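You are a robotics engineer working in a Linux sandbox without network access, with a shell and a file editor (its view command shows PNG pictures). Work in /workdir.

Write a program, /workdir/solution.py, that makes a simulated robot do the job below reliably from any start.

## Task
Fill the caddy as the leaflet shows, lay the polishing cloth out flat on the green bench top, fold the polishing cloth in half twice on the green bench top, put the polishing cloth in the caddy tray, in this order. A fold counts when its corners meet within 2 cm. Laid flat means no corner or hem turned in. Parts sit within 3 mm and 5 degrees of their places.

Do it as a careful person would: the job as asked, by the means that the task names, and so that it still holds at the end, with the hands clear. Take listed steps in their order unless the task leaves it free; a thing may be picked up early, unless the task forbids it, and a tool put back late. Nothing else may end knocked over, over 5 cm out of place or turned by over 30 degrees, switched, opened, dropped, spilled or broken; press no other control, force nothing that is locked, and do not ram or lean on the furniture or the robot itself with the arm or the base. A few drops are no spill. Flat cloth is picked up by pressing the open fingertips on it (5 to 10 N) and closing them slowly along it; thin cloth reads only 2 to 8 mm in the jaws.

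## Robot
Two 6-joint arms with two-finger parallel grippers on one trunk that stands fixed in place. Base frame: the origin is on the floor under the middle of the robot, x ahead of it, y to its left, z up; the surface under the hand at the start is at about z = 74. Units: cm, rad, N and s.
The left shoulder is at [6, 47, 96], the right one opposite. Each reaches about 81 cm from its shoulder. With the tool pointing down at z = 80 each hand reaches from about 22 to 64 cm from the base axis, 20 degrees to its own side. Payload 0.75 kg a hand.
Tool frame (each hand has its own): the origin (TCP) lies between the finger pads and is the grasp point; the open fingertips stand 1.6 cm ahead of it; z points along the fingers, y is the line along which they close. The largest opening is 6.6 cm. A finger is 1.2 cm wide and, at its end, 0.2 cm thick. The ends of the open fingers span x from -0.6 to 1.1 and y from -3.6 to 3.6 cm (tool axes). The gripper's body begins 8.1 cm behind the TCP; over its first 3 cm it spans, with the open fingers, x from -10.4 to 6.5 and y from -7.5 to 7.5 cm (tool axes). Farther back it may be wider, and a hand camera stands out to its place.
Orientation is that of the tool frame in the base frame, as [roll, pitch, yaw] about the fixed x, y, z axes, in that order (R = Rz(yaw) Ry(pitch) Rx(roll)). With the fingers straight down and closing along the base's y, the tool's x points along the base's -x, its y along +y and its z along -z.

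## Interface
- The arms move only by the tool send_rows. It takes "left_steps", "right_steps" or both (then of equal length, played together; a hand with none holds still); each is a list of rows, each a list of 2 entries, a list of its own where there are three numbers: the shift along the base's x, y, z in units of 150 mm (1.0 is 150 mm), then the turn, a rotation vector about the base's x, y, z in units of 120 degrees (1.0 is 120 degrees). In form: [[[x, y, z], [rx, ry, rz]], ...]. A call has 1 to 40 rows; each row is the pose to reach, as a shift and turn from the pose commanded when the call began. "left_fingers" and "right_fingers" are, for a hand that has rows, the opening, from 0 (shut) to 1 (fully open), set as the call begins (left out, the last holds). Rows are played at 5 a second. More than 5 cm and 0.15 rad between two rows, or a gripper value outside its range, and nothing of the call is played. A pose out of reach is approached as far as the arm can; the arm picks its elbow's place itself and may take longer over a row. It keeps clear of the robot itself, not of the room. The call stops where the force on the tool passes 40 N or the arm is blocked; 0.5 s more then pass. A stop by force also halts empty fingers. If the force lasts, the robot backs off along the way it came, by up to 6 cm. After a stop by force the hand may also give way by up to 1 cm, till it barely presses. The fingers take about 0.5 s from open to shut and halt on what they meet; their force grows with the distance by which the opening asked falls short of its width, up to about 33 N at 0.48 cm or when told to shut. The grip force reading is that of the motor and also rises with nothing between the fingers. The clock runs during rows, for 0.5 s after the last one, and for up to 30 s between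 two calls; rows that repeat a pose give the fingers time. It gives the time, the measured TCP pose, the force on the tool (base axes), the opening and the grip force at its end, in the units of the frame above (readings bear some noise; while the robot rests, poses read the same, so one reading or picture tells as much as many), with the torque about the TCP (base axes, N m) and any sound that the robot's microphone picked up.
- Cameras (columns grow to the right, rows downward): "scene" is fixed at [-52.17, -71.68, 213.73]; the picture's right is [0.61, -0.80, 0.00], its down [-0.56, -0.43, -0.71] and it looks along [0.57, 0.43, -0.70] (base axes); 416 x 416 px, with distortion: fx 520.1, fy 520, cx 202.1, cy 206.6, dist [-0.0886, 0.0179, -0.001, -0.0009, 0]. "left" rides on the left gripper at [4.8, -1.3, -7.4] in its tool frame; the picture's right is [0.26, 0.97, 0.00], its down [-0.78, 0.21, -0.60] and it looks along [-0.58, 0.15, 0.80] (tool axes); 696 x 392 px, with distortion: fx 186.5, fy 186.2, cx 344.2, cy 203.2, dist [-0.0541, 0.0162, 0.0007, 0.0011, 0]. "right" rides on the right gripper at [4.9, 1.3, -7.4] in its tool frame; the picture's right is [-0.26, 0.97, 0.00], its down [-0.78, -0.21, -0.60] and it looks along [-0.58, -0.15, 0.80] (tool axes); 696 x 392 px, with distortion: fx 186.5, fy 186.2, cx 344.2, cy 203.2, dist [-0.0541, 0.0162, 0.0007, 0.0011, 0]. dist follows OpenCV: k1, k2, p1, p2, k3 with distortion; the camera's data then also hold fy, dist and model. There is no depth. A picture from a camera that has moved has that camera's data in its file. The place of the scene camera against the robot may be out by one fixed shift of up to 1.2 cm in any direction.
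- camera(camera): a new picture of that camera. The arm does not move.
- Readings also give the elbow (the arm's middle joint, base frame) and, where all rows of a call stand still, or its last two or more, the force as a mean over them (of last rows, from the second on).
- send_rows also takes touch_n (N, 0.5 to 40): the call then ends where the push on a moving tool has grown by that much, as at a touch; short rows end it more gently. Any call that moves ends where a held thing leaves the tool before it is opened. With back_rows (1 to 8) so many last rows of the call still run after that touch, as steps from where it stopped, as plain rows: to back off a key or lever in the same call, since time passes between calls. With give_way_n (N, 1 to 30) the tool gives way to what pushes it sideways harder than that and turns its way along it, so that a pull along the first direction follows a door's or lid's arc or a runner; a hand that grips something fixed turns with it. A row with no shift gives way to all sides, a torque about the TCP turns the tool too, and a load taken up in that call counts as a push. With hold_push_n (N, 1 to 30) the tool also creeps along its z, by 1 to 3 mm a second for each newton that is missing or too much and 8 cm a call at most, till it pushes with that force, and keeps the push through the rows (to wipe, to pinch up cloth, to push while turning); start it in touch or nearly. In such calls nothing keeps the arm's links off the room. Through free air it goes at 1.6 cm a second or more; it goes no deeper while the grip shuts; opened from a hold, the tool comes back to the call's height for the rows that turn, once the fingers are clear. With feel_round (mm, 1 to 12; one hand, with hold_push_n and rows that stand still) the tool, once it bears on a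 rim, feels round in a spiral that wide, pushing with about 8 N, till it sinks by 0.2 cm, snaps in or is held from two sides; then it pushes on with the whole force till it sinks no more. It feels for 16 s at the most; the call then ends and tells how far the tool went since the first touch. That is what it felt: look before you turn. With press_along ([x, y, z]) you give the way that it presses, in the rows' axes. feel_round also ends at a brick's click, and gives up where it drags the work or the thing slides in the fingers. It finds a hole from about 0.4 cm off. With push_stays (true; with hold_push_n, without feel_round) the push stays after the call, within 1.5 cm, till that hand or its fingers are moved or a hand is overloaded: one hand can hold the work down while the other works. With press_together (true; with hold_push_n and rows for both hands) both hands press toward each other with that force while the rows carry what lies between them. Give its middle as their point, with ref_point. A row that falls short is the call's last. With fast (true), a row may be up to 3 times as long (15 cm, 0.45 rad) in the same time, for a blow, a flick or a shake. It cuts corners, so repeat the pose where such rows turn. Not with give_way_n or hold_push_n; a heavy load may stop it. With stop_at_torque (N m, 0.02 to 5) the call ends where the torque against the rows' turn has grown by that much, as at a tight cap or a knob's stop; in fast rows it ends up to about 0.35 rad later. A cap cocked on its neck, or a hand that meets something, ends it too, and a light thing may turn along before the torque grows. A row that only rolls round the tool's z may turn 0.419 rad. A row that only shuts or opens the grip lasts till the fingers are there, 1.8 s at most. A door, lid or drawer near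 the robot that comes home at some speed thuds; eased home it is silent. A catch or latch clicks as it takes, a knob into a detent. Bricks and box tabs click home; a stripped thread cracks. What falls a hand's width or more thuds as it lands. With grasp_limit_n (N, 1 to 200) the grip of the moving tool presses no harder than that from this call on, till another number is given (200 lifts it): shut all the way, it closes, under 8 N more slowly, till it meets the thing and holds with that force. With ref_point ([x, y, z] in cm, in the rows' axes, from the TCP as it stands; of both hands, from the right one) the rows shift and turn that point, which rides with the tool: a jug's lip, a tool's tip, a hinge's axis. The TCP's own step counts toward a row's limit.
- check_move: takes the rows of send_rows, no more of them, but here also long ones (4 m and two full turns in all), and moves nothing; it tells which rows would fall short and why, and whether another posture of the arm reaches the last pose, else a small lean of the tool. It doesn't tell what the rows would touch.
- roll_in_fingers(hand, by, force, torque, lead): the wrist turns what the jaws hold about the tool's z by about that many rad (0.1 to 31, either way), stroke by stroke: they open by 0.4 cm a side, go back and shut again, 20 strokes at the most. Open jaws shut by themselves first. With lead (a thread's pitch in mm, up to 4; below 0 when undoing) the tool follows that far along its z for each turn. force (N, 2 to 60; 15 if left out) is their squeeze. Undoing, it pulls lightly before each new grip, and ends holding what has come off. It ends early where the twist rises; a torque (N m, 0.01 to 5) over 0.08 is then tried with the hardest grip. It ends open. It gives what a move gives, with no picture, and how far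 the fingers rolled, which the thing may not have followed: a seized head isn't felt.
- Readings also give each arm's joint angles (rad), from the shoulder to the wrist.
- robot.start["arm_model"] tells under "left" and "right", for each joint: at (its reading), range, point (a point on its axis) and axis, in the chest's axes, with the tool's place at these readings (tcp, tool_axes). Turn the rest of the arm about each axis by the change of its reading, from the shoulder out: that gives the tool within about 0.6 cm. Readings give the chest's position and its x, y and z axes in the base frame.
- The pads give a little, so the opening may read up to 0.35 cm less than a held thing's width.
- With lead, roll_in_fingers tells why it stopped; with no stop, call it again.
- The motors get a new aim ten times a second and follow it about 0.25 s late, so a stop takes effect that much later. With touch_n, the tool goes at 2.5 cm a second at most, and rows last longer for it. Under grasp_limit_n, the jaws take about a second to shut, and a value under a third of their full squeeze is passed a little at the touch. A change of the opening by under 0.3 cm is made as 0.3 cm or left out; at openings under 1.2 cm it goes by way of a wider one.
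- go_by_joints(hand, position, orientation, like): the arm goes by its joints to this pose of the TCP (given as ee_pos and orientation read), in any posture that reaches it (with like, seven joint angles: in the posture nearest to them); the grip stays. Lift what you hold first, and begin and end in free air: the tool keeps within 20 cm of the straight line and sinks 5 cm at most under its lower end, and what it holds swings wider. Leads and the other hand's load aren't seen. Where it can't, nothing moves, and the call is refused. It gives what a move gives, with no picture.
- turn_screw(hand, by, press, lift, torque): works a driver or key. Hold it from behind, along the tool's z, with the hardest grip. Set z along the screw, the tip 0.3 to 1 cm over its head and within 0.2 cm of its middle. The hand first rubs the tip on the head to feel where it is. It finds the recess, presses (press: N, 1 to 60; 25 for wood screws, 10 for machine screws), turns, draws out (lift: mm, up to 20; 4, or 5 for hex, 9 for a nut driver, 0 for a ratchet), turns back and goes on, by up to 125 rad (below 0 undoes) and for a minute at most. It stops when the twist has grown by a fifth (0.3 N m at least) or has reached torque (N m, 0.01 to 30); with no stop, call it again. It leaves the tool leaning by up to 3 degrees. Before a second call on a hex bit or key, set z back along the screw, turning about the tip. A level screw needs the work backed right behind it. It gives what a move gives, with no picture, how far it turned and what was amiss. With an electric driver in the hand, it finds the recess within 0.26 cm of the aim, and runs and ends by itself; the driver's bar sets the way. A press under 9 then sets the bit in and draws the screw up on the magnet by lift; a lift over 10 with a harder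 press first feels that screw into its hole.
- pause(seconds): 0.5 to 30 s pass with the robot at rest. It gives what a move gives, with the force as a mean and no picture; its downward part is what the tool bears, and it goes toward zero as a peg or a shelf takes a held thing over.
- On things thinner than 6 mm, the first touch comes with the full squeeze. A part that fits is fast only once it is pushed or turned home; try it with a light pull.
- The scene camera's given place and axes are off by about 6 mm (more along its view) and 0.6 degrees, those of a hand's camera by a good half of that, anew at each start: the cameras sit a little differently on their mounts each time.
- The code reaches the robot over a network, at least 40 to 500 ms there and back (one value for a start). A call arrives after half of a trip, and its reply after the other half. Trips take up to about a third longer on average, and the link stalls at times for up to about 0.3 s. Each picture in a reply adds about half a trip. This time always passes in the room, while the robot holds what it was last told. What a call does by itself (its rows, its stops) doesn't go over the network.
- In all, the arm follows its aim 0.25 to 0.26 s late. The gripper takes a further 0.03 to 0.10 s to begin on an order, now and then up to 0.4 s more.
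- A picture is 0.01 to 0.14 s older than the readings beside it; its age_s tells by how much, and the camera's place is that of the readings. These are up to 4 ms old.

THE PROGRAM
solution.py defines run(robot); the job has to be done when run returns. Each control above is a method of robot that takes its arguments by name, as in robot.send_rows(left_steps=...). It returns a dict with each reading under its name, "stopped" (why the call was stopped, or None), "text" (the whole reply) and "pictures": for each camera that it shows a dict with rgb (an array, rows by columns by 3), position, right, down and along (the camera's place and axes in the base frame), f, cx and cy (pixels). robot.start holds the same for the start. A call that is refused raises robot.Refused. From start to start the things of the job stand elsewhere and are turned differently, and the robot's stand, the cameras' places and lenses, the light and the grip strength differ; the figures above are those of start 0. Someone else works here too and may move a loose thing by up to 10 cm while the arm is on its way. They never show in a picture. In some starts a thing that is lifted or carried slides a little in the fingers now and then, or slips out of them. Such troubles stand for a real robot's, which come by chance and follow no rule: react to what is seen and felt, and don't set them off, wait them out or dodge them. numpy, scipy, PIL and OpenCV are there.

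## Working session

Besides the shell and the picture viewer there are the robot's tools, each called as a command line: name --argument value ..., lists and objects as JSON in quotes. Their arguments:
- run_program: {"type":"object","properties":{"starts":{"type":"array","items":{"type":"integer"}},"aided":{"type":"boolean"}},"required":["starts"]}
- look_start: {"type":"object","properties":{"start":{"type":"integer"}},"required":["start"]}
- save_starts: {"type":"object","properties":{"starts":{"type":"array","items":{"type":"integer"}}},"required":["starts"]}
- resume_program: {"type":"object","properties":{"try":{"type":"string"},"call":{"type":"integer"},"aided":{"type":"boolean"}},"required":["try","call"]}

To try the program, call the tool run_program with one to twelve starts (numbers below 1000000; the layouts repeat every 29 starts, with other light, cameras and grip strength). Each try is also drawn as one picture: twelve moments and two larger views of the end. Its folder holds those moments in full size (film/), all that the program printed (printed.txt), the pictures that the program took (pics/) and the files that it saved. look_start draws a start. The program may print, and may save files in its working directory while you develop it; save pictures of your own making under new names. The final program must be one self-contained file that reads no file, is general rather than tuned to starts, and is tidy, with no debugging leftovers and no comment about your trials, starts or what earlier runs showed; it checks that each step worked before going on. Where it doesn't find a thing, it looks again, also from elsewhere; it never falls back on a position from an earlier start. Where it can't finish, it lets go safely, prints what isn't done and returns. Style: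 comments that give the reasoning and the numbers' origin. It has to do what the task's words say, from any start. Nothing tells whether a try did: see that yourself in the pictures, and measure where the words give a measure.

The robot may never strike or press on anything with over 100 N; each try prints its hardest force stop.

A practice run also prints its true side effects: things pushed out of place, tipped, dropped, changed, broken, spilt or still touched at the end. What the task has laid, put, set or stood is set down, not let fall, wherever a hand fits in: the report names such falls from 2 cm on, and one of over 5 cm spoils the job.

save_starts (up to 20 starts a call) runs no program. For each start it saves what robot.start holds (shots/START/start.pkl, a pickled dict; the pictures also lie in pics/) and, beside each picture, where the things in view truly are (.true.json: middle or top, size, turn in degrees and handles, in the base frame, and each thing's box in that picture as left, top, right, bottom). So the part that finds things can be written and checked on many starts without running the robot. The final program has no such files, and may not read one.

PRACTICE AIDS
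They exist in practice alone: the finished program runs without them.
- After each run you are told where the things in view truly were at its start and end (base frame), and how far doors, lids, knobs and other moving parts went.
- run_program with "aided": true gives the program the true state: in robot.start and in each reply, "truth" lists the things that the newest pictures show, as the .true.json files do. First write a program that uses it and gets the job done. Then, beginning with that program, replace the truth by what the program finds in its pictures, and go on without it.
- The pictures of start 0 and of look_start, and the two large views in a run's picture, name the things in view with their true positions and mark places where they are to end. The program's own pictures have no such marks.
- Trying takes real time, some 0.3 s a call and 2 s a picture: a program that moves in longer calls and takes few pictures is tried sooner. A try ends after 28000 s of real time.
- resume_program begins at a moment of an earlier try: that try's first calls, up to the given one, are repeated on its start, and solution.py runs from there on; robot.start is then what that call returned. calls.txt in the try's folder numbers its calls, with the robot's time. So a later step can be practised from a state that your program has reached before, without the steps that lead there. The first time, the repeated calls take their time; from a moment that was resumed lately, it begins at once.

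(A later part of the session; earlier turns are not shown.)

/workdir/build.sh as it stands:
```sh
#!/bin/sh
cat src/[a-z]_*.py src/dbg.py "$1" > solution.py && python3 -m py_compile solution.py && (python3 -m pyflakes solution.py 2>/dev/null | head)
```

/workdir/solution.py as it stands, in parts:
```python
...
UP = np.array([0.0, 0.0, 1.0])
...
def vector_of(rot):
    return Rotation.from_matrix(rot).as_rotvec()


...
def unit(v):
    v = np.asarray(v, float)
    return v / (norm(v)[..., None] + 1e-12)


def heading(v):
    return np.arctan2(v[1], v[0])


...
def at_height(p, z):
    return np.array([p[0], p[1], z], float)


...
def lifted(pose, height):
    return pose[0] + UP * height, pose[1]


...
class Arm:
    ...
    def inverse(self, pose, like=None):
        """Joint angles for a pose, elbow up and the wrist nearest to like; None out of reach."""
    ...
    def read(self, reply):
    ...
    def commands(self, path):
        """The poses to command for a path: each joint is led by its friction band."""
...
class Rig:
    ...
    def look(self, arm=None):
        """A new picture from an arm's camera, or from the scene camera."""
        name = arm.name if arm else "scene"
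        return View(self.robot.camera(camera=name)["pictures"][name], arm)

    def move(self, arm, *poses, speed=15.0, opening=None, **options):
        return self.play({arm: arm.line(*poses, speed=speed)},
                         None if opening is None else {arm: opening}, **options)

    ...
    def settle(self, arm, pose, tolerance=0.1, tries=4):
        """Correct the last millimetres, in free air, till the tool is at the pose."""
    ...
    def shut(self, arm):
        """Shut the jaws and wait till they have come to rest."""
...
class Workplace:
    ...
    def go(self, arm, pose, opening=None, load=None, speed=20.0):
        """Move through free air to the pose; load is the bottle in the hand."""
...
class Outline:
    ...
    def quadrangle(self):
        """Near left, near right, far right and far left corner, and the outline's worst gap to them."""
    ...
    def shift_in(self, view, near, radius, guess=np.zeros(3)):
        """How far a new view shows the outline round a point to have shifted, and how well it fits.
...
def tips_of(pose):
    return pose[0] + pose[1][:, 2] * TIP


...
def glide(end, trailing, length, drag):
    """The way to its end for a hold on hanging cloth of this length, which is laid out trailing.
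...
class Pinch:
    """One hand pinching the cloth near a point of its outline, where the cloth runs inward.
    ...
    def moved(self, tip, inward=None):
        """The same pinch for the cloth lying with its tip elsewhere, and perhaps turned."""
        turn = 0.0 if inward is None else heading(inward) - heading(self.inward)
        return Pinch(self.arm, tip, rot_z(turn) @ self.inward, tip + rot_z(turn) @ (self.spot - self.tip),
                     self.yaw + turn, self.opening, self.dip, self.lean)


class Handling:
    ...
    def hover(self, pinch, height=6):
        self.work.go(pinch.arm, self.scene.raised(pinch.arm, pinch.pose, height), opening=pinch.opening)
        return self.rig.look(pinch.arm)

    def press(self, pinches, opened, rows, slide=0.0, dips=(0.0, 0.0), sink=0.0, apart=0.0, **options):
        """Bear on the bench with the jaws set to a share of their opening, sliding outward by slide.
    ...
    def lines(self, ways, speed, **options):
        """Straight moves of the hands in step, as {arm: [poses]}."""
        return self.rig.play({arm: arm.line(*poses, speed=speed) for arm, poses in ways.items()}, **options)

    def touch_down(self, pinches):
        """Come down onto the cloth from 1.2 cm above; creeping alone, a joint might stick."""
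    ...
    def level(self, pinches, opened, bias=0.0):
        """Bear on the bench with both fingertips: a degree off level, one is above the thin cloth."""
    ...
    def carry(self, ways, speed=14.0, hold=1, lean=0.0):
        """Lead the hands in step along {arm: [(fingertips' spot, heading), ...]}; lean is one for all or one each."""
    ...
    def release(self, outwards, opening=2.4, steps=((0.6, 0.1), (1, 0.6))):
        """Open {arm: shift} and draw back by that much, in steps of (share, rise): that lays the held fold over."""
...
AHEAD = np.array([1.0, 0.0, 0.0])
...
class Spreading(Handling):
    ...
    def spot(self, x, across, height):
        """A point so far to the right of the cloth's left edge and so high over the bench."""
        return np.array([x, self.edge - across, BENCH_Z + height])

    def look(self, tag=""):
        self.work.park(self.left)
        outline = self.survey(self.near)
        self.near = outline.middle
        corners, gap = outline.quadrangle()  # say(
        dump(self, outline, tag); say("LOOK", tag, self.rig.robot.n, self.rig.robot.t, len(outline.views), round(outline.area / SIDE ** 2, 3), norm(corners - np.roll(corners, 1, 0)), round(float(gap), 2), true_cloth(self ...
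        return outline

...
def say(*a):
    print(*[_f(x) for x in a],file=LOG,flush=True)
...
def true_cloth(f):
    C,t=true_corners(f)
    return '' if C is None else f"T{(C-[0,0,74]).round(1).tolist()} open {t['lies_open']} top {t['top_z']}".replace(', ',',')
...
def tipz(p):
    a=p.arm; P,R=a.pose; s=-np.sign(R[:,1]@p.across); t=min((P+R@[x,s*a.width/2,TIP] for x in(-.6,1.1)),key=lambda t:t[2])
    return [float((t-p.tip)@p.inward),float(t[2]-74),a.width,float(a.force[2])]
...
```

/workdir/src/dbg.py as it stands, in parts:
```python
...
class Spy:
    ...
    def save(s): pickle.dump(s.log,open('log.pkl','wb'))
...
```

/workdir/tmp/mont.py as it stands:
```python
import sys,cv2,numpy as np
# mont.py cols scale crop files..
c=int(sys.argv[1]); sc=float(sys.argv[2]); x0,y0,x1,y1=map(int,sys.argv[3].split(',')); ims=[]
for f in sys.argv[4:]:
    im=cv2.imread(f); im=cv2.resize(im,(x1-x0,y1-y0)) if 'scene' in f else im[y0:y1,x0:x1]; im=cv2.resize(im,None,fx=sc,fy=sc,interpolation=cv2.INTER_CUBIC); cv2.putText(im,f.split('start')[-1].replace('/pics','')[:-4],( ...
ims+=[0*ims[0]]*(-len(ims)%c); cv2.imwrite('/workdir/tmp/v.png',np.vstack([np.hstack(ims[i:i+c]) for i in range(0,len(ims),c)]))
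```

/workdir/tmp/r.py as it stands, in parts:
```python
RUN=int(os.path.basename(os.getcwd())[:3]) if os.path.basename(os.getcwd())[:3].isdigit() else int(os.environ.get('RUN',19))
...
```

```bash
cd /workdir; cat b2.sh tmp/r.py tmp/e19.py tmp/y.py tmp/e20.py tmp/x.py | cut -c1-220 | head -150; cat runs/046_start504/calls.txt | sed -n 135,146p | cut -c1-150; ls runs/046_start504 runs/046_start504/pics | head -60 | tr '\n' ' '
```

```text
#!/bin/sh
cat tmp/r.py tmp/e19.py tmp/y.py > tmp/e.py; ./build.sh tmp/e.py
RUN=int(os.path.basename(os.getcwd())[:3]) if os.path.basename(os.getcwd())[:3].isdigit() else int(os.environ.get('RUN',19))
def resumed(robot,cal,cy):
    robot.start['pictures']={c:robot.camera(camera=c)['pictures'][c] for c in('left','right')}
    w=Workplace(robot)
    for a,(o,m) in zip(w.rig.arms,cal[0]): a.offsets,a.mount=np.array(o),np.array(m); a.goal=a.pose
    w.scene=Scene(w.rig.arms,np.array(cal[1])); w.scene.front=24.8
    robot.frame=(w.scene.caddy.copy(),np.array([44.3,cy,74]),np.eye(3))
    return w,Folding(w)
def grab(F,p,steps=1,scoop=0.0,dip=0.0):
    """pinch with options; returns the spot where the jaws ended"""
    a=p.arm; pose=on_tips(p.spot,rot_of(np.cross(p.across,UP)*dip)@p.pose[1]); pose=lifted(pose,dip*p.opening/2-(.1 if dip else 0))
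    F.lines({a:[lifted(pose,1.2)]},9,hold=1); F.rig.settle(a,lifted(pose,1.2),.25,2); F.lines({a:[lifted(pose,-.15)]},4,hold=1,free=False)
    F.press([p],1,5); say('  pressed',tips_of(a.pose)-p.spot,a.force[2])
    for k in range(steps):
        F.press([p],1-(k+1)/steps,3,slide=-scoop*p.opening/2/steps); say('   step',a.width,a.grip,tips_of(a.pose)-p.spot,F.rig.robot.t)
    say('  shut',true_cloth(F)); F.lines({a:[lifted(a.pose,2.5)]},6,hold=1); say('  up',a.width,a.grip,true_cloth(F))
CAL=[[([-0.00255, -0.00234, 0.00928, -0.03808, 0.01309, 0.04958], [-0.08832, 0.22305, -0.02794, -0.00614, -0.00121, -0.00085]), ([0.01649, -0.00275, -0.00483, -0.01813, -0.0139, 0.0219], [0.21473, 0.11439, 0.1387, 0.0013
def main(robot):
    w,F=resumed(robot,CAL,19); seat(w); F.near=F.spot(43,15,0)
    try: experiment(w,F)
    except Abort: pass
def seat(w):
    for b in w.scene.bottles: b.base,b.axis,b.seated=w.scene.hole(b),UP,True
def seat(w):
    for b in w.scene.bottles: b.base,b.axis,b.seated=w.scene.hole(b),UP,True
def experiment(w,F):
    V['pat']=1; F.near=F.spot(45,13,0); O=F.look('fold1'); say(has_shape(O,SIDE,SIDE/2,0))
    F.fold_again(O); O=F.look('fold2'); say(has_shape(O,SIDE/2,SIDE/2,0)); F.put_in_tray(O)
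def seat(w):
    for b in w.scene.bottles: b.base,b.axis,b.seated=w.scene.hole(b),UP,True
def main(robot):
    w=quick(robot); seat(w); F=Folding(w); LIMIT[0]=560
    V.update(pat=1,**[dict(),dict(squeeze=.6),dict(drag=2.2,to=1.6)][START%3]); say('V',V)
    look=F.look
    def limited(tag):
        O=look(tag)
        if robot.t>760 and tag!='fold_again': raise Abort('late')
        return O
    F.look=limited
    try: F.run(); say('END',robot.n,robot.t,true_cloth(F))
    except (Abort,Trouble) as t: say('ABORT',t)
import os
START=int(os.getcwd().split('start')[-1].split('_')[0]) if 'start' in os.getcwd() else 0
D=np.radians
def quick(robot):
    """calibration only"""
    w=Workplace(robot); place=w.find_caddy(); w.scene=Scene(w.rig.arms,place); c=Calibration(w.rig.arms,place)
    w.calibrate(w.left,c); w.park(w.left); w.calibrate(w.right,c); w.scene.front=24.8
    pickle.dump(([(a.offsets,a.mount) for a in w.rig.arms],w.scene.caddy,None,None,24.8),open('cal.pkl','wb'))
    return w
def corners(w,tag=''):
    r=w.rig.robot; t=r.truth('polishing'); c=r.truth('care caddy')['centre']
    C=in_caddy(w.scene.caddy,np.array(t['own_corners'])-[c[0],c[1],74]); say('  T',tag,r.n,round(r.t),C.round(1).tolist(),t['lies_open'],t['top_z']); return C,t
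Z=[[[0,0,0],[0,0,0]]]
135 336.1 s send_rows
136 339.3 s send_rows
137 339.4 s camera
138 341.6 s send_rows
139 341.8 s camera
140 345.2 s send_rows
141 345.3 s camera
142 350.8 s send_rows
143 350.9 s camera
144 355.1 s send_rows
145 356.7 s send_rows
146 358.4 s send_rows
runs/046_start504: cal.pkl calls.txt film film.png log.pkl log.txt pics printed.txt solution.py top_0021.png top_0062.png top_0083.png top_0117.png top_0141.png top_0189.png  runs/046_start504/pics: 000_left.json 000_left.png 000_right.json 000_right.png 000_scene.json 000_scene.png 004_left.json 004_left.png 006_left.json 006_left.png 009_left.json 009_left.png 012_left.json 012_left.png 015_left.json 015_left.png 019_right.json 019_right.png 021_right.json 021_right.png 024_right.json 024_right.png 028_right.json 028_right.png 041_left.json 041_left.png 043_left.json 043_left.png 046_left.json 046_left.png 062_right.json 062_right.png 065_right.json 065_right.png 067_right.json 067_right.png 083_right.json 083_right.png 086_right.json 086_right.png 095_scene.json 095_scene.png 
```

```bash
cd /workdir; for s in 504 505 506 510 512; do echo "== $s $(head -1 runs/046_start$s/log.txt)"; grep -E "^(LOOK fold_once|  end right|  dragged \[|  step|  creased|  down|  shut \[[-0-9]|  up 0|  lifted)" runs/046_start$s/log.txt | awk '/LOOK fold_once/{f=1} f' | sed -E 's/ open [0-9.]+//' | head -10 | cut -c1-190; done
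```

```text
== 504 V {'drag': 1.2, 'to': 1.2, 'squeeze': 0, 'lean': -0.05, 'pat': 1}
LOOK fold_once 141 345.2 3 0.51 [31.23, 16.1, 32.49, 15.05] 0.81 T[[29.4,-16.7,0.3],[29.9,-17.6,0.3],[61.6,-17.5,0.3],[60.9,-16.6,0.1]] top 75.7
  end right 143 [0.2, -0.2] 0.9599999785423279 [30.44, -14.6, 74.2] 8.59
  dragged [-0.37, 0.41, 3.98, 7.0] T[[29.9,-15.2,0.0],[30.3,-16.1,0.1],[61.6,-17.6,0.3],[60.9,-16.6,0.1]] top 75.7
  step [0.37, 0.38, 2.53, 13.5] T[[29.9,-14.5,0.0],[30.3,-15.3,0.1],[61.5,-17.6,0.4],[60.9,-16.6,0.1]] top 75.8
  step [1.0, 0.4, 1.14, 8.5] T[[29.9,-13.8,0.0],[30.3,-14.7,0.1],[61.4,-17.7,0.4],[60.9,-16.7,0.1]] top 75.8
  creased [1.0, 0.41, 1.12, 3.0] T[[29.9,-13.8,0.0],[30.3,-14.7,0.1],[61.4,-17.7,0.4],[60.9,-16.7,0.1]] top 75.8
  down [-0.86, 0.15, 4.57, 5.2] T[[29.8,-14.6,0.3],[30.0,-16.1,0.2],[61.4,-17.7,0.4],[60.9,-16.7,0.1]] top 75.8
  shut [1.83, 0.79, 0.19, 10.0] 379.4 T[[29.8,-14.6,0.5],[31.2,-15.2,2.1],[61.4,-17.7,0.4],[60.9,-16.7,0.1]] top 76.1
  up 0.19 T[[29.3,-15.9,0.5],[30.3,-17.0,3.3],[60.4,-19.1,0.1],[60.7,-16.7,0.1]] top 77.3
  step [-0.33, -0.08, 3.55, 12.7] T[[29.3,-16.0,0.5],[30.2,-17.1,3.4],[60.3,-19.3,0.1],[60.6,-16.7,0.1]] top 77.4
== 505 V {'drag': 1.2, 'to': 1.2, 'squeeze': 0.6, 'lean': -0.05, 'pat': 1}
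LOOK fold_once 159 366.9 2 0.51 [31.84, 15.69, 31.4, 15.63] 0.42 T[[60.7,-19.3,0.1],[60.9,-18.6,0.1],[29.4,-17.2,0.1],[29.2,-17.6,0.3]] top 75.5
  end right 161 [-0.2, 0.0] 0.9599999785423279 [30.82, -15.01, 74.2] 8.59
  dragged [-1.1, 0.47, 4.02, 9.8] T[[60.7,-19.3,0.1],[60.9,-18.6,0.1],[29.6,-16.6,0.0],[29.5,-16.9,0.1]] top 75.5
  step [-0.28, 0.47, 2.4, 11.3] T[[60.6,-19.3,0.1],[60.8,-18.6,0.1],[29.6,-15.8,0.0],[29.5,-16.1,0.1]] top 75.5
  step [0.65, 0.45, 1.06, 13.2] T[[60.5,-19.4,0.1],[60.7,-18.7,0.1],[29.6,-15.0,0.0],[29.6,-15.2,0.1]] top 75.7
  creased [0.91, 0.51, 0.52, 0.0] T[[60.5,-19.4,0.1],[60.7,-18.7,0.1],[29.6,-14.8,0.1],[29.6,-14.9,0.2]] top 75.7
  down [-0.83, 0.23, 4.56, 9.5] T[[60.5,-19.4,0.1],[60.7,-18.7,0.1],[29.3,-15.9,0.1],[29.2,-16.4,0.3]] top 75.7
  shut [1.48, 0.39, 0.16, 10.7] 403.4 T[[60.5,-19.4,0.1],[60.7,-18.7,0.1],[30.4,-15.3,0.0],[30.2,-16.7,1.5]] top 75.6
  up 0.16 T[[59.5,-19.5,0.1],[60.3,-18.7,0.1],[29.0,-17.0,0.1],[29.0,-18.6,2.9]] top 77.0
  step [-0.03, 0.12, 3.48, 8.4] T[[59.4,-19.5,0.1],[60.3,-18.7,0.1],[28.9,-17.1,0.1],[28.9,-18.7,3.0]] top 77.1
== 506 V {'drag': 2.2, 'to': 1.6, 'squeeze': 0, 'lean': -0.05, 'pat': 1}
LOOK fold_once 249 585.0 3 0.51 [31.87, 16.05, 31.97, 15.04] 0.64 T[[30.1,-17.3,0.1],[61.5,-16.8,0.2],[61.8,-17.5,0.4],[30.1,-18.0,0.2]] top 75.6
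  end right 251 [0.2, -0.2] 0.949999988079071 [30.79, -14.87, 74.2] 8.59
  dragged [0.01, 0.32, 4.01, 7.1] T[[30.0,-15.4,0.0],[61.6,-16.9,0.2],[61.7,-17.6,0.4],[30.0,-16.1,0.1]] top 75.8
  step [0.87, 0.3, 2.57, 8.9] T[[30.0,-14.5,0.0],[61.5,-17.0,0.2],[61.5,-17.7,0.4],[30.1,-15.2,0.1]] top 75.8
  step [1.27, 0.31, 1.62, 9.7] T[[30.0,-14.2,0.0],[61.4,-17.0,0.2],[61.5,-17.7,0.4],[30.0,-14.8,0.1]] top 75.8
  creased [1.26, 0.32, 1.6, 3.2] T[[30.0,-14.2,0.0],[61.4,-17.0,0.2],[61.5,-17.7,0.4],[30.0,-14.8,0.1]] top 75.8
  down [-0.86, 0.07, 4.52, 6.0] T[[29.8,-16.0,0.1],[61.4,-17.0,0.2],[61.5,-17.7,0.4],[30.1,-17.0,0.2]] top 75.7
  shut [1.39, 0.38, 0.22, 9.1] 621.4 T[[31.1,-15.7,0.0],[61.4,-17.0,0.2],[61.4,-17.7,0.4],[30.9,-17.1,1.5]] top 75.6
  up 0.22 T[[30.0,-17.5,1.2],[60.6,-16.8,0.2],[60.8,-17.4,0.4],[30.1,-18.9,3.0]] top 77.0
  step [-0.38, 0.05, 3.5, 12.9] T[[29.9,-17.7,1.3],[60.6,-16.8,0.2],[60.7,-17.4,0.4],[30.1,-19.0,3.1]] top 77.1
== 510 V {'drag': 1.2, 'to': 1.2, 'squeeze': 0, 'lean': -0.05, 'pat': 1}
LOOK fold_once 162 401.0 3 0.52 [31.67, 16.03, 31.89, 15.88] 0.9 T[[30.2,-18.0,0.3],[61.6,-18.3,0.1],[62.2,-15.8,0.1],[30.6,-17.6,0.1]] top 75.8
  end right 164 [0.6, -0.2] 0.9599999785423279 [31.04, -14.86, 74.2] 8.59
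  dragged [-0.72, 0.57, 4.03, 11.7] T[[30.8,-16.9,0.1],[61.6,-18.3,0.1],[62.2,-15.8,0.1],[31.1,-16.5,0.0]] top 75.7
  step [0.2, 0.55, 2.57, 11.0] T[[30.7,-15.9,0.1],[61.6,-18.3,0.1],[62.2,-15.8,0.1],[31.1,-15.6,0.0]] top 75.8
  step [1.2, 0.57, 1.16, 8.6] T[[30.8,-14.9,0.1],[61.1,-18.5,0.1],[62.1,-15.8,0.1],[31.3,-15.4,0.0]] top 76.0
  creased [1.2, 0.58, 1.19, -0.6] T[[30.9,-14.9,0.1],[61.1,-18.5,0.1],[62.1,-15.8,0.1],[31.3,-15.4,0.1]] top 76.0
  down [-1.07, 0.27, 4.49, 3.8] T[[30.3,-17.0,0.3],[61.1,-18.5,0.1],[62.1,-15.8,0.1],[30.6,-16.7,0.1]] top 76.0
  shut [1.3, 0.68, 0.17, 7.5] 441.7 T[[31.4,-16.2,0.5],[59.9,-19.0,0.1],[61.7,-15.9,0.1],[30.2,-17.3,0.2]] top 76.7
  up 0.17 T[[30.4,-17.5,2.0],[59.0,-19.4,0.1],[61.7,-15.8,0.2],[30.1,-17.4,0.2]] top 78.5
  step [-0.02, -0.26, 3.46, 6.8] T[[30.4,-17.6,2.1],[58.9,-19.4,0.1],[61.6,-15.8,0.2],[30.1,-17.4,0.2]] top 78.6
== 512 V {'drag': 2.2, 'to': 1.6, 'squeeze': 0, 'lean': -0.05, 'pat': 1}
LOOK fold_once 141 358.1 3 0.51 [31.8, 15.97, 31.51, 15.57] 0.41 T[[61.0,-18.1,0.1],[29.5,-16.9,0.1],[29.6,-17.6,0.2],[60.7,-19.1,0.4]] top 75.5
  end right 143 [0.4, -0.6] 0.949999988079071 [30.42, -14.15, 74.2] 8.59
  dragged [-0.22, 0.3, 4.03, 9.5] T[[61.0,-18.1,0.1],[29.8,-15.3,0.0],[29.9,-15.9,0.1],[60.7,-19.1,0.4]] top 75.6
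  step [0.75, 0.31, 2.63, 12.0] T[[60.9,-18.2,0.1],[29.7,-14.3,0.0],[29.7,-14.9,0.1],[60.6,-19.2,0.5]] top 75.8
  step [1.31, 0.31, 1.48, 10.3] T[[60.8,-18.3,0.1],[29.7,-13.8,0.0],[29.7,-14.3,0.1],[60.6,-19.2,0.5]] top 75.9
  creased [1.33, 0.32, 1.44, 0.7] T[[60.8,-18.3,0.1],[29.7,-13.7,0.0],[29.7,-14.3,0.1],[60.6,-19.2,0.5]] top 75.9
  down [-0.97, 0.08, 4.54, 9.2] T[[60.8,-18.3,0.1],[29.6,-16.2,0.2],[29.5,-17.1,0.3],[60.6,-19.2,0.5]] top 75.7
  shut [1.68, 0.89, 0.25, 8.2] 399.3 T[[60.8,-18.3,0.1],[30.7,-15.6,0.1],[30.7,-16.7,0.8],[60.6,-19.2,0.5]] top 76.2
  up 0.25 T[[60.1,-18.1,0.1],[29.2,-17.8,1.1],[29.5,-18.9,2.3],[59.9,-19.0,0.5]] top 77.2
  step [-0.21, 0.06, 3.56, 9.9] T[[60.0,-18.1,0.1],[29.1,-17.9,1.2],[29.4,-19.0,2.4],[59.8,-19.1,0.5]] top 77.3
```

```bash
cd /workdir; grep -n -i "platform\|front" src/[a-h]_*.py | cut -c1-200; python3 -c "
from PIL import Image
a=Image.open('start0/pics/000_scene.png').convert('RGB').resize((832,832),Image.LANCZOS); a.save('tmp/v.png')"
```

```text
src/d_bottle.py:129:        room = (self.scene.distance(cells, self) > 0.5) & (cells[..., 0] > self.scene.front - 1)
src/d_bottle.py:165:                     - np.maximum(self.scene.front - 0.5 - middles[:, 0], 0))
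src/e_scene.py:32:        self.board = self.leaflet = self.front = None
src/e_scene.py:36:        """Find the bench's front edge, the board beside the caddy and the leaflet behind it."""
src/e_scene.py:56:        # The front edge is where the green begins.
src/e_scene.py:58:        self.front = xs[np.cumsum(green + 0.2).argmin()] + 0.25
src/e_scene.py:88:        for arm in self.arms:         # the robot's platform and the arms' feet, from the pictures
src/e_scene.py:98:            front = (z * LEAFLET_DEPTH - x * LEAFLET_HEIGHT) / np.hypot(LEAFLET_DEPTH, LEAFLET_HEIGHT)
src/e_scene.py:99:            out.append(box_distance(np.stack([front, np.abs(y) - LEAFLET_HALF - 0.5, z - LEAFLET_HEIGHT], -1)))
```

View /workdir/tmp/v.png

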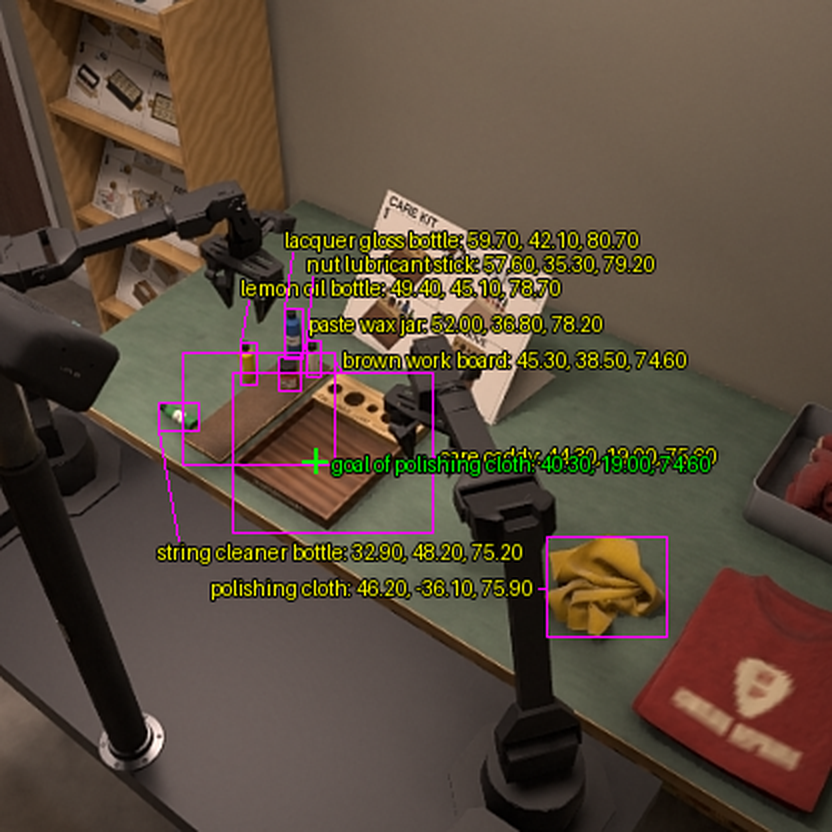

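```bash
cd /workdir; sed -n 80,103p src/e_scene.py; grep -n "def hand_balls" -A16 src/e_scene.py; grep -n "def \|^class " src/a_geom.py src/g_work.py | cut -c1-170; grep -n "def play" -A42 src/a_geom.py
```

```text
                bottle.base = self.hole(bottle)

    def known(self, but=None):
        return [b for b in self.bottles if b is not but and b.base is not None]

    def distance(self, points, skip=None, caddy=True):
        """From points to the nearest thing, with one bottle left out."""
        out = [points[..., 2] - BENCH_Z] + ([self.caddy_distance(points)] if caddy else [])
        for arm in self.arms:         # the robot's platform and the arms' feet, from the pictures
            p = points - arm.shoulder
            out += [box_distance(np.stack([p[..., 0] - 11.5, p[..., 2] + 12.5], -1)),
                    box_distance(np.stack([norm(p[..., :2]) - 8.5, p[..., 2] - 4.0], -1))]
        if self.board is not None:
            p = (points - at_height(self.board, BENCH_Z)) @ rot_z(self.board[2])
            out.append(box_distance(np.concatenate(
                [np.abs(p[..., :2]) - BOARD_HALF - 0.15, p[..., 2:] - BOARD_TOP], -1)))
        if self.leaflet is not None:
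            x, y, z = np.moveaxis((points - at_height(self.leaflet, BENCH_Z)) @ rot_z(self.leaflet[2]), -1, 0)
            front = (z * LEAFLET_DEPTH - x * LEAFLET_HEIGHT) / np.hypot(LEAFLET_DEPTH, LEAFLET_HEIGHT)
            out.append(box_distance(np.stack([front, np.abs(y) - LEAFLET_HALF - 0.5, z - LEAFLET_HEIGHT], -1)))
        out += [bottle.distance(points) for bottle in self.known(skip)]
        return np.minimum.reduce(out)

    def clearance(self, poses, balls, skip=None):
9:def hand_balls(opening):
10-    """The hand as balls in tool axes: rows of x, y, z and radius."""
11-    balls = []
12-    for z in (TIP, 0.8, 0.0, -1.0, -2.2, -3.5, -5.0, -6.5):        # the fingers' wedges
13-        back = TIP - z
14-        xs = np.linspace(-0.6 - 0.195 * back, min(0.9 + 0.3 * back, 2.9), 3)
15-        balls += [(x, side * (opening / 2 + y), z, 0.0) for x in xs for side in (1, -1)
16-                  for y in (0.0, min(0.25 + 0.37 * back, 2.6))]
17-    # Within the spans that the robot's description gives, the body is a cross: the fingers' rail,
18-    # and a bar from the motor's housing to the camera. Behind it is the wrist.
19-    balls += [(x, y, -8.7, 1.0) for x in np.linspace(-9.8, 5.9, 9) for y in np.linspace(-6.9, 6.9, 8)
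20-              if abs(x) < 4 or abs(y) < 3]
21-    balls += [(x, y, z, 1.0) for x, half in ((-10.2, 3), (-3, 6.9), (3, 6.9)) for y in np.linspace(-half, half, 4)
22-              for z in (-11, -13.5)]
23-    balls += [(5.8, y, -7.0, 1.2) for y in (-3.0, -1.0, 1.0, 3.0)]
24-    return np.array(balls + [(0, 0, z, 4.5) for z in (-13, -17, -21)])
25-
src/a_geom.py:17:class Trouble(Exception):
src/a_geom.py:23:def rot_x(a):
src/a_geom.py:28:def rot_y(a):
src/a_geom.py:33:def rot_z(a):
src/a_geom.py:38:def rot_of(vector):
src/a_geom.py:42:def vector_of(rot):
src/a_geom.py:46:def wrap(a, period=2 * np.pi):
src/a_geom.py:50:def norm(v):
src/a_geom.py:54:def unit(v):
src/a_geom.py:59:def heading(v):
src/a_geom.py:63:def flat(angle):
src/a_geom.py:68:def at_height(p, z):
src/a_geom.py:72:def turn_onto(a, b):
src/a_geom.py:77:def frame_of(axis):
src/a_geom.py:82:def tool(yaw, tilt=0.0, roll=0.0):
src/a_geom.py:90:def aimed(target, distance, yaw, tilt, roll=0.0):
src/a_geom.py:96:def lifted(pose, height):
src/a_geom.py:100:def blend(a, b, t):
src/a_geom.py:105:def short_rows(first, rows):
src/a_geom.py:115:def given_pose(picture):
src/a_geom.py:121:def eased(count):
src/a_geom.py:139:class Arm:
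src/a_geom.py:142:    def __init__(self, name, start):
src/a_geom.py:158:    def links(self, q):
src/a_geom.py:168:    def forward(self, q):
src/a_geom.py:171:    def camera(self, q):
src/a_geom.py:176:    def inverse(self, pose, like=None):
src/a_geom.py:196:    def within_limits(self, q):
src/a_geom.py:200:    def reaches(self, pose, like=None):
src/a_geom.py:204:    def read(self, reply):
src/a_geom.py:217:    def angles(self):
src/a_geom.py:221:    def pose(self):
src/a_geom.py:225:    def bearing(self, point):
src/a_geom.py:228:    def line(self, *poses, speed=15.0):
src/a_geom.py:240:    def follow(self, poses):
src/a_geom.py:249:    def swing(self, *poses, speed=18.0):
src/a_geom.py:262:    def commands(self, path):
src/a_geom.py:272:    def resync(self):
src/a_geom.py:277:class Rig:
src/a_geom.py:280:    def __init__(self, robot):
src/a_geom.py:285:    def send(self, **options):
src/a_geom.py:295:    def play(self, paths, opening=None, hold=0, free=True, **options):
src/a_geom.py:338:    def look(self, arm=None):
src/a_geom.py:343:    def move(self, arm, *poses, speed=15.0, opening=None, **options):
src/a_geom.py:347:    def swing(self, arm, *poses, speed=18.0, opening=None, **options):
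src/a_geom.py:351:    def jaws(self, arm, opening, rows=3):
src/a_geom.py:356:    def settle(self, arm, pose, tolerance=0.1, tries=4):
src/a_geom.py:372:    def shut(self, arm):
src/g_work.py:20:class Workplace:
src/g_work.py:23:    def __init__(self, robot):
src/g_work.py:28:    def go(self, arm, pose, opening=None, load=None, speed=20.0):
src/g_work.py:38:    def park(self, arm):
src/g_work.py:42:    def views(self, arm, table):
src/g_work.py:51:    def find_caddy(self):
src/g_work.py:65:    def get_acquainted(self):
src/g_work.py:77:    def calibrate(self, arm, calibration):
src/g_work.py:89:    def caddy_in(self, view, reaches, spread):
src/g_work.py:96:    def look_again(self):
src/g_work.py:112:    def find_bottles(self, views):
295:    def play(self, paths, opening=None, hold=0, free=True, **options):
296-        """Play {arm: path} together and return why the robot stopped, or None.
297-
298-        opening is {arm: cm}; hold repeats the last row; free=False says that the hand may
299-        lean on something, so that where it rests tells nothing about its command.
300-        """
301-        count, columns = max(len(path) for path in paths.values()), []
302-        for arm, path in paths.items():
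303-            path = np.array([arm.angles, *path])
304-            shares = np.linspace(0, len(path) - 1, count + 1)[1:]
305-            path = np.array([np.interp(shares, np.arange(len(path)), c) for c in path.T]).T
306-            columns.append(arm.commands(path))
307-            arm.goal = arm.forward(path[-1])
308-        rows = list(zip(*columns))
309-        rows += rows[-1:] * hold
310-        for arm, cm in (opening or {}).items():
311-            options[arm.name + "_fingers"] = float(np.clip(cm / MAX_OPENING, 0, 1))
312-        stopped, shortfalls = None, 0
313-        while rows and not stopped:
314-            rows = short_rows([arm.command for arm in paths], rows)
315-            for arm, chunk in zip(paths, zip(*rows[:40])):
316-                (p0, rot0), arm.command = arm.command, chunk[-1]
317-                options[arm.name + "_steps"] = [
318-                    [((p - p0) / 15).tolist(), (vector_of(rot @ rot0.T) / np.radians(120)).tolist()]
319-                    for p, rot in chunk]
320-            reply = self.send(**options)
321-            # Near the straight wrist a row may fall short, which ends its call; the way is taken
322-            # up from there.
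323-            stopped, short = reply["stopped"], re.search(r"out of reach.*?row (\d+)", reply["text"])
324-            rows = rows[int(short[1]) if short else 40:]
325-            if short:
326-                say("  short", self.robot.n, reply["text"][short.end():].split("\n")[0], [a.q for a in paths])
327-                shortfalls += 1
328-                stopped = stopped or ("out of reach" if shortfalls > 3 or not rows else None)
329-                for arm in paths:
330-                    arm.resync()
331-        for arm in paths:
332-            if free or stopped:
333-                arm.resync()
334-            if stopped:
335-                arm.goal = arm.pose
336-        return stopped
337-
```

```bash
cd /workdir; cat > tmp/y.py <<'EOF'
def probe(w,F):
    a=w.right; r=w.rig.robot
    p=Pinch(a,np.array([24,-14,74.]),AHEAD,np.array([26.7,-14,74.]),-np.pi/2,6.6,.16,0)
    w.go(a,lifted(p.pose,8),opening=6.6)
    for yaw in (-np.pi/2,np.pi/2):
      for dip in (.1,.16,.25):
        out=[]
        for xf in (24,23.5,23,22.5,22,21,20):
            q=Pinch(a,np.array([24,-14,74.]),AHEAD,np.array([xf+3.3,-14,74.]),yaw,6.6,dip,0); pose=lifted(q.pose,-.8)
            c=a.commands(np.array([a.inverse(pose)]))[0]; p0,R0=a.command
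            try: t=r.check_move(right_steps=[[((c[0]-p0)/15).tolist(),(vector_of(c[1]@R0.T)/np.radians(120)).tolist()]])['text']
            except r.Refused as e: t='REF '+str(e)
            out.append((xf,t[:150]))
        say(yaw,dip,out)
def centre(w,F,O):
    c=O.quadrangle()[0]; line=unit(c[2:].sum(0)-c[:2].sum(0)); m=c.mean(0); a=w.right
    p=Pinch(a,m,line,m,heading(line)-np.pi/2,6.5)
    v=F.hover(p,12); sh=[O.shift_in(v,e,13.)[0] for e in((c[0]+c[1])/2,(c[2]+c[3])/2)]; say('shifts',sh,m,p.tilt); p=p.moved(m+line*(np.mean(sh,0)@line))
    F.touch_down([p]); F.level([p],1); say('pressed',tips_of(a.pose)-p.spot,true_cloth(F))
    for o in (5.4,4.3,3.2):
        F.press([p],o/6.5,2,hold_push_n=10); say(' step',a.width,a.force[2],true_cloth(F))
    w.rig.look(a); F.lines({a:[lifted(a.pose,.5)]},5,hold=1); w.rig.shut(a); say('shut',a.width,tips_of(a.pose)-p.spot,true_cloth(F)); w.rig.look(a)
    end=np.array([36,-11,74.]); y=p.yaw
    F.carry({a:[(at_height(tips_of(a.pose),82),y),(at_height(tips_of(a.pose),92),y)]},10,hold=3); say('hang',true_cloth(F)); w.rig.look()
    F.carry({a:[(s,y) for s in glide(end,AHEAD,13.5,3)+[end+1.2*UP]]},10); say('laid',true_cloth(F))
    F.release({a:-3*AHEAD}); F.near=end+[7,0,0]; F.look('fold2')
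def overhang(w,F,O):
    a=w.right; c=O.quadrangle()[0]; line=unit(c[2:].sum(0)-c[:2].sum(0)); m=(c[0]+c[1])/2
    p=Pinch(a,m,line,m+line*6,heading(line)-np.pi/2,4.,.1); w.go(a,lifted(p.pose,4),opening=4); F.touch_down([p]); F.press([p],1,3)
    d=(c[1][0]-23.8)/3
    for k in range(3): F.press([p],1,4,slide=d); say(' drag',tipz(p),true_cloth(F))
    F.lines({a:[lifted(a.pose,6)]},8); F.near=F.spot(38,13,0); O=F.look('over'); c=O.quadrangle()[0]; line=unit(c[2:].sum(0)-c[:2].sum(0))
    inward=np.cross(UP,line); ab=O.points[np.abs((O.points-c[1])@inward-2.5)<.8]; edge=c[1]+inward*2.5+line*((ab-c[1])@line).min()
    s=Pinch(a,edge,line,edge+line*(3.25-.5),heading(line)-np.pi/2,6.5,.16,.1)
    sh,fit=O.shift_in(F.hover(s),edge,5.5); say('edge',edge,sh,fit); s=s.moved(edge+sh)
    low=lifted(s.pose,-.8); F.lines({a:[lifted(s.pose,1.2)]},9,hold=1); w.rig.settle(a,lifted(s.pose,1.2),.25,2); F.lines({a:[low]},4,hold=1); w.rig.settle(a,low,.15,2)
    say('low',tipz(s),true_cloth(F)); w.rig.look(a)
    for dx,dz in((.8,.35),(1.3,1.0),(1.7,1.0)):
        F.lines({a:[(low[0]+line*dx+UP*dz,low[1])]},3,hold=1); say(' in',tipz(s),true_cloth(F))
    w.rig.look(a); F.press([s],4.5/6.5,3,slide=1.0); say(' narrowed',tipz(s),true_cloth(F)); F.press([s],0,4); say('shut',tipz(s),true_cloth(F))
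    w.rig.move(a,lifted(a.pose,4),speed=6,hold=1); say('up',a.width,true_cloth(F)); w.rig.look(a)
def experiment(w,F):
    F.near=F.spot(45,13,0); O=F.look('fold1')
    if RUN==47: probe(w,F); centre(w,F,O)
    else: overhang(w,F,O)
EOF
./b2.sh; python3 -c "import ast;ast.parse(open('solution.py').read())"
```

```text
(no output)
```

resume_program --try "034_start482" --call 149 --aided true

```text
start 482: the program ran to its end; ended at 423 s after 80 calls; force stops 0; side effects: none; picture: runs/047_start482/film.png
truly, at the start (base frame, cm): lemon oil bottle middle [50.4, 42.7, 79.9], turned 168.0 degrees; paste wax jar middle [51.6, 35.4, 78.2], turned -148.0 degrees; nut lubricant stick middle [36.6, 48.6, 75.0], turned -3.0 degrees; lacquer gloss bottle middle [57.1, 50.9, 75.6], turned 176.0 degrees; string cleaner bottle middle [66.1, 36.6, 76.6], turned 118.0 degrees; polishing cloth middle [43.0, -33.9, 76.1], its own corners [[38.2, -29.5, 74.1], [34.2, -37.4, 74.4], [49.4, -34.6, 74.1], [48.4, -23.7, 74.1]], 21% lying open; green bench top top [64.8, -1.5, 74.0], turned 90.0 degrees; caddy tray top [40.3, 19.0, 74.6], turned -90.0 degrees; care caddy middle [44.3, 19.0, 75.6], turned -90.0 degrees; brown work board middle [45.9, 38.4, 74.6], turned -94.0 degrees; caddy leaflet middle [78.0, 25.5, 87.3], turned -92.0 degrees
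truly, at the end (base frame, cm): lemon oil bottle middle [50.4, 42.7, 79.9], turned 168.0 degrees; paste wax jar middle [51.6, 35.4, 78.2], turned -148.0 degrees; nut lubricant stick middle [36.6, 48.6, 75.0], turned -3.0 degrees; lacquer gloss bottle middle [57.1, 50.9, 75.6], turned 176.0 degrees; string cleaner bottle middle [66.1, 36.6, 76.6], turned 118.0 degrees; polishing cloth middle [41.4, -11.5, 74.6], its own corners [[50.0, -17.8, 75.7], [49.3, -16.9, 74.1], [47.5, -19.1, 74.4], [48.2, -19.1, 75.0]], 27% lying open; green bench top top [64.8, -1.5, 74.0], turned 90.0 degrees; caddy tray top [40.3, 19.0, 74.6], turned -90.0 degrees; brown work board middle [45.9, 38.4, 74.6], turned -94.0 degrees
```

resume_program --try "034_start482" --call 149 --aided true

```text
start 482: the program ran to its end; ended at 411 s after 37 calls; force stops 0; side effects: polishing cloth is still touched; picture: runs/048_start482/film.png
truly, at the start (base frame, cm): lemon oil bottle middle [50.4, 42.7, 79.9], turned 168.0 degrees; paste wax jar middle [51.6, 35.4, 78.2], turned -148.0 degrees; nut lubricant stick middle [36.6, 48.6, 75.0], turned -3.0 degrees; lacquer gloss bottle middle [57.1, 50.9, 75.6], turned 176.0 degrees; string cleaner bottle middle [66.1, 36.6, 76.6], turned 118.0 degrees; polishing cloth middle [43.0, -33.9, 76.1], its own corners [[38.2, -29.5, 74.1], [34.2, -37.4, 74.4], [49.4, -34.6, 74.1], [48.4, -23.7, 74.1]], 21% lying open; green bench top top [64.8, -1.5, 74.0], turned 90.0 degrees; caddy tray top [40.3, 19.0, 74.6], turned -90.0 degrees; care caddy middle [44.3, 19.0, 75.6], turned -90.0 degrees; brown work board middle [45.9, 38.4, 74.6], turned -94.0 degrees; caddy leaflet middle [78.0, 25.5, 87.3], turned -92.0 degrees
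truly, at the end (base frame, cm): lemon oil bottle middle [50.4, 42.7, 79.9], turned 168.0 degrees; paste wax jar middle [51.6, 35.4, 78.2], turned -148.0 degrees; nut lubricant stick middle [36.6, 48.6, 75.0], turned -3.0 degrees; lacquer gloss bottle middle [57.1, 50.9, 75.6], turned 176.0 degrees; string cleaner bottle middle [66.1, 36.6, 76.6], turned 118.0 degrees; polishing cloth middle [40.2, -10.9, 74.4], its own corners [[55.7, -18.1, 74.2], [28.9, -16.2, 78.1], [28.7, -16.0, 79.3], [54.9, -19.5, 74.1]], 48% lying open; green bench top top [64.8, -1.5, 74.0], turned 90.0 degrees; caddy tray top [40.3, 19.0, 74.6], turned -90.0 degrees; brown work board middle [45.9, 38.4, 74.6], turned -94.0 degrees; care caddy middle [44.3, 19.0, 75.6], turned -90.0 degrees
```

```bash
cd /workdir; cut -c1-900 runs/047*/log.txt; cut -c1-220 runs/048*/log.txt
```

```text
LOOK fold1 7 360.3 2 0.52 [32.02, 16.06, 31.8, 15.62] 0.8 T[[61.3,-17.0,0.2],[29.8,-17.4,0.1],[29.8,-17.7,0.3],[61.1,-18.1,0.1]] open 0.51 top 75.6
-1.57 0.1 [[24, 'every row is in reach'], [23.5, 'every row is in reach'], [23, "right hand would fall short: row 1 (row 1: the arm would meet the robot's body; short by 0.6 cm and 0.0 rad; no clear posture reaches the last pose fr"], [22.5, "right hand would fall short: row 1 (row 1: the arm would meet the robot's body; short by 2.3 cm and 0.017 rad; no clear posture reaches the last pose "], [22, "right hand would fall short: row 1 (row 1: the arm would meet the robot's body; short by 2.3 cm and 0.017 rad; no clear posture reaches the last pose "], [21, "right hand would fall short: row 1 (row 1: the arm would meet the robot's body; short by 2.4 cm and 0.017 rad; no clear posture reaches the last pose "], [20, "right hand would fall short: row 1 (row 1: the arm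 would meet the robot's body; short by 4.2 cm and 0.017 rad; no clear posture reaches the last pose "]]
-1.57 0.16 [[24, 'every row is in reach'], [23.5, "right hand would fall short: row 1 (row 1: the arm would meet the robot's body; short by 0.9 cm and 0.0 rad; no clear posture reaches the last pose fr"], [23, "right hand would fall short: row 1 (row 1: the arm would meet the robot's body; short by 2.6 cm and 0.0 rad; no clear posture reaches the last pose fr"], [22.5, "right hand would fall short: row 1 (row 1: the arm would meet the robot's body; short by 2.6 cm and 0.0 rad; no clear posture reaches the last pose fr"], [22, "right hand would fall short: row 1 (row 1: the arm would meet the robot's body; short by 2.6 cm and 0.0 rad; no clear posture reaches the last pose fr"], [21, "right hand would fall short: row 1 (row 1: the arm would meet the robot's body; short by 3.1 cm and 0.0 rad; no clear posture reaches the last pose fr"], [20, "right hand would fall short: row 1 (row 1: the 
-1.57 0.25 [[24, "right hand would fall short: row 1 (row 1: the arm would meet the robot's body; short by 2.1 cm and 0.07 rad; no clear posture reaches the last pose f"], [23.5, "right hand would fall short: row 1 (row 1: the arm would meet the robot's body; short by 3.3 cm and 0.122 rad; no clear posture reaches the last pose "], [23, "right hand would fall short: row 1 (row 1: the arm can't take that pose from this posture; short by 5.0 cm and 0.419 rad; no clear posture reaches the"], [22.5, "right hand would fall short: row 1 (row 1: the arm would meet the robot's body; short by 3.5 cm and 0.14 rad; no clear posture reaches the last pose f"], [22, "right hand would fall short: row 1 (row 1: the arm would meet the robot's body; short by 3.4 cm and 0.122 rad; no clear posture reaches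 the last pose "], [21, "right hand would fall short: row 1 (row 1: the arm would meet the robot's body
1.57 0.1 [[24, 'every row is in reach'], [23.5, 'every row is in reach'], [23, 'every row is in reach'], [22.5, "right hand would fall short: row 1 (row 1: the arm would meet the robot's body; short by 1.5 cm and 0.419 rad; no clear posture reaches the last pose "], [22, "right hand would fall short: row 1 (row 1: the arm would meet the robot's body; short by 1.9 cm and 0.559 rad; no clear posture reaches the last pose "], [21, "right hand would fall short: row 1 (row 1: the arm would meet the robot's body; short by 2.5 cm and 0.698 rad; no clear posture reaches the last pose "], [20, "right hand would fall short: row 1 (row 1: the arm would meet the robot's body; short by 3.2 cm and 0.908 rad; no clear posture reaches the last pose "]]
1.57 0.16 [[24, 'every row is in reach'], [23.5, 'every row is in reach'], [23, "right hand would fall short: row 1 (row 1: the arm would meet the robot's body; short by 1.7 cm and 0.489 rad; no clear posture reaches the last pose "], [22.5, "right hand would fall short: row 1 (row 1: the arm would meet the robot's body; short by 2.1 cm and 0.611 rad; no clear posture reaches the last pose "], [22, "right hand would fall short: row 1 (row 1: the arm would meet the robot's body; short by 2.3 cm and 0.663 rad; no clear posture reaches the last pose "], [21, "right hand would fall short: row 1 (row 1: the arm would meet the robot's body; short by 2.7 cm and 0.768 rad; no clear posture reaches the last pose "], [20, "right hand would fall short: row 1 (row 1: the arm would meet the robot's body; short by 3.4 cm and 0.942 rad; no clear posture reaches the last pose "]]
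1.57 0.25 [[24, "right hand would fall short: row 1 (row 1: the arm would meet the robot's body; short by 1.5 cm and 0.454 rad; no clear posture reaches the last pose "], [23.5, "right hand would fall short: row 1 (row 1: the arm would meet the robot's body; short by 1.9 cm and 0.593 rad; no clear posture reaches the last pose "], [23, "right hand would fall short: row 1 (row 1: the arm would meet the robot's body; short by 2.2 cm and 0.663 rad; no clear posture reaches the last pose "], [22.5, "right hand would fall short: row 1 (row 1: the arm would meet the robot's body; short by 2.5 cm and 0.75 rad; no clear posture reaches the last pose f"], [22, "right hand would fall short: row 1 (row 1: the arm would meet the robot's body; short by 2.7 cm and 0.785 rad; no clear posture reaches the last pose "], [21, "right hand would fall short: row 1 (row 1: the arm would meet the robot's body;
shifts [[0.2, -0.6, 0.0], [0.4, -0.6, 0.0]] [45.29, -10.37, 74.1] 0.0
   level [-0.23]
   level [-0.12]
pressed [-0.09, -0.41, 0.24] T[[61.3,-17.0,0.2],[29.9,-17.4,0.1],[29.8,-17.6,0.3],[61.1,-18.1,0.1]] open 0.51 top 75.6
 step 5.48 11.1 T[[61.0,-16.9,0.2],[30.3,-17.3,0.1],[30.2,-17.5,0.3],[60.8,-18.0,0.1]] open 0.48 top 75.6
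 step 4.18 11.2 T[[60.4,-16.8,0.2],[30.8,-17.2,0.1],[30.8,-17.5,0.3],[60.2,-17.9,0.1]] open 0.47 top 76.4
 step 3.22 11.9 T[[60.0,-16.8,0.2],[31.3,-17.2,0.1],[31.3,-17.5,0.3],[59.8,-17.9,0.1]] open 0.45 top 76.9
shut 0.37 [-0.22, -0.36, 0.26] T[[59.6,-16.7,0.2],[31.4,-17.1,0.1],[32.4,-17.2,0.3],[58.3,-17.6,0.1]] open 0.43 top 77.4
hang T[[46.4,-16.8,1.9],[44.4,-16.6,1.9],[44.1,-17.1,3.4],[47.6,-17.3,3.8]] open 0.09 top 93.3
laid T[[50.3,-17.0,1.8],[49.5,-16.1,0.1],[47.9,-18.4,0.4],[48.6,-18.3,1.1]] open 0.25 top 78.2
LOOK fold2 80 422.9 1 0.27 [15.95, 15.92, 17.7, 15.53] 1.56 T[[50.3,-17.0,1.7],[49.6,-16.1,0.1],[47.9,-18.4,0.4],[48.6,-18.4,1.0]] open 0.27 top 76.9
LOOK fold1 7 360.3 2 0.52 [32.06, 16.05, 31.79, 15.67] 0.76 T[[61.3,-17.0,0.2],[29.8,-17.4,0.1],[29.8,-17.7,0.3],[61.1,-18.1,0.1]] open 0.51 top 75.6
 drag [3.76, 0.36, 3.89, 7.1] T[[61.2,-17.0,0.2],[29.7,-17.2,0.1],[29.5,-17.5,0.3],[61.0,-18.2,0.2]] open 0.51 top 75.6
 drag [2.3, 0.36, 3.85, 9.6] T[[59.8,-17.1,0.2],[28.2,-17.1,0.1],[28.1,-17.4,0.3],[59.6,-18.3,0.2]] open 0.5 top 75.7
 drag [0.28, 0.35, 3.85, 9.0] T[[57.8,-17.0,0.2],[26.2,-16.9,0.1],[26.0,-17.2,0.3],[57.5,-18.2,0.2]] open 0.51 top 75.7
LOOK over 20 386.8 2 0.52 [32.3, 15.66, 32.21, 15.79] 0.58 T[[56.7,-17.0,0.2],[25.2,-16.9,0.1],[25.0,-17.3,0.3],[56.5,-18.2,0.2]] open 0.51 top 75.6
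edge [24.19, -15.2, 74.1] [0.6, 0.0, 0.0] 0.9599999785423279
low [-0.42, -0.66, 6.55, -4.2] T[[56.7,-17.0,0.2],[25.4,-16.9,0.1],[25.2,-17.1,0.3],[56.5,-18.2,0.2]] open 0.51 top 75.6
 in [0.18, -0.4, 6.59, -4.9] T[[56.7,-17.0,0.2],[25.4,-17.0,0.1],[25.2,-17.2,0.2],[56.5,-18.2,0.2]] open 0.51 top 75.6
 in [0.16, -0.1, 6.59, -7.5] T[[56.7,-17.0,0.2],[25.4,-17.0,0.1],[25.2,-17.2,0.2],[56.5,-18.2,0.2]] open 0.51 top 75.6
 in [0.18, -0.08, 6.59, 0.6] T[[56.7,-17.0,0.2],[25.4,-17.0,0.1],[25.2,-17.2,0.2],[56.5,-18.2,0.2]] open 0.51 top 75.6
 narrowed [0.2, -0.17, 4.81, 5.6] T[[56.7,-17.0,0.2],[25.4,-17.0,0.1],[25.2,-17.2,0.2],[56.5,-18.2,0.2]] open 0.51 top 75.6
shut [0.24, -0.18, 3.4, 14.0] T[[56.3,-17.2,0.2],[25.1,-16.9,0.1],[24.5,-17.0,1.0],[55.7,-18.5,0.1]] open 0.5 top 75.7
up 0.18 T[[56.0,-17.3,0.2],[29.2,-15.7,4.1],[29.0,-15.5,5.3],[55.3,-18.7,0.1]] open 0.48 top 79.3
```

```bash
cd /workdir; ls runs/048_start482/pics | grep png | tr '\n' ' '; ls runs/047_start482/pics | grep png | tr '\n' ' '; python3 tmp/mont.py 2 1.6 150,60,550,392 $(ls runs/048_start482/pics/*right.png | tail -4) 
```

```text
185_right.png 186_left.png 187_right.png 190_right.png 192_right.png 204_right.png 206_right.png 208_right.png 216_right.png 220_right.png 224_right.png 185_right.png 186_left.png 187_right.png 190_right.png 192_right.png 238_right.png 247_right.png 259_right.png 261_scene.png 267_right.png 
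```

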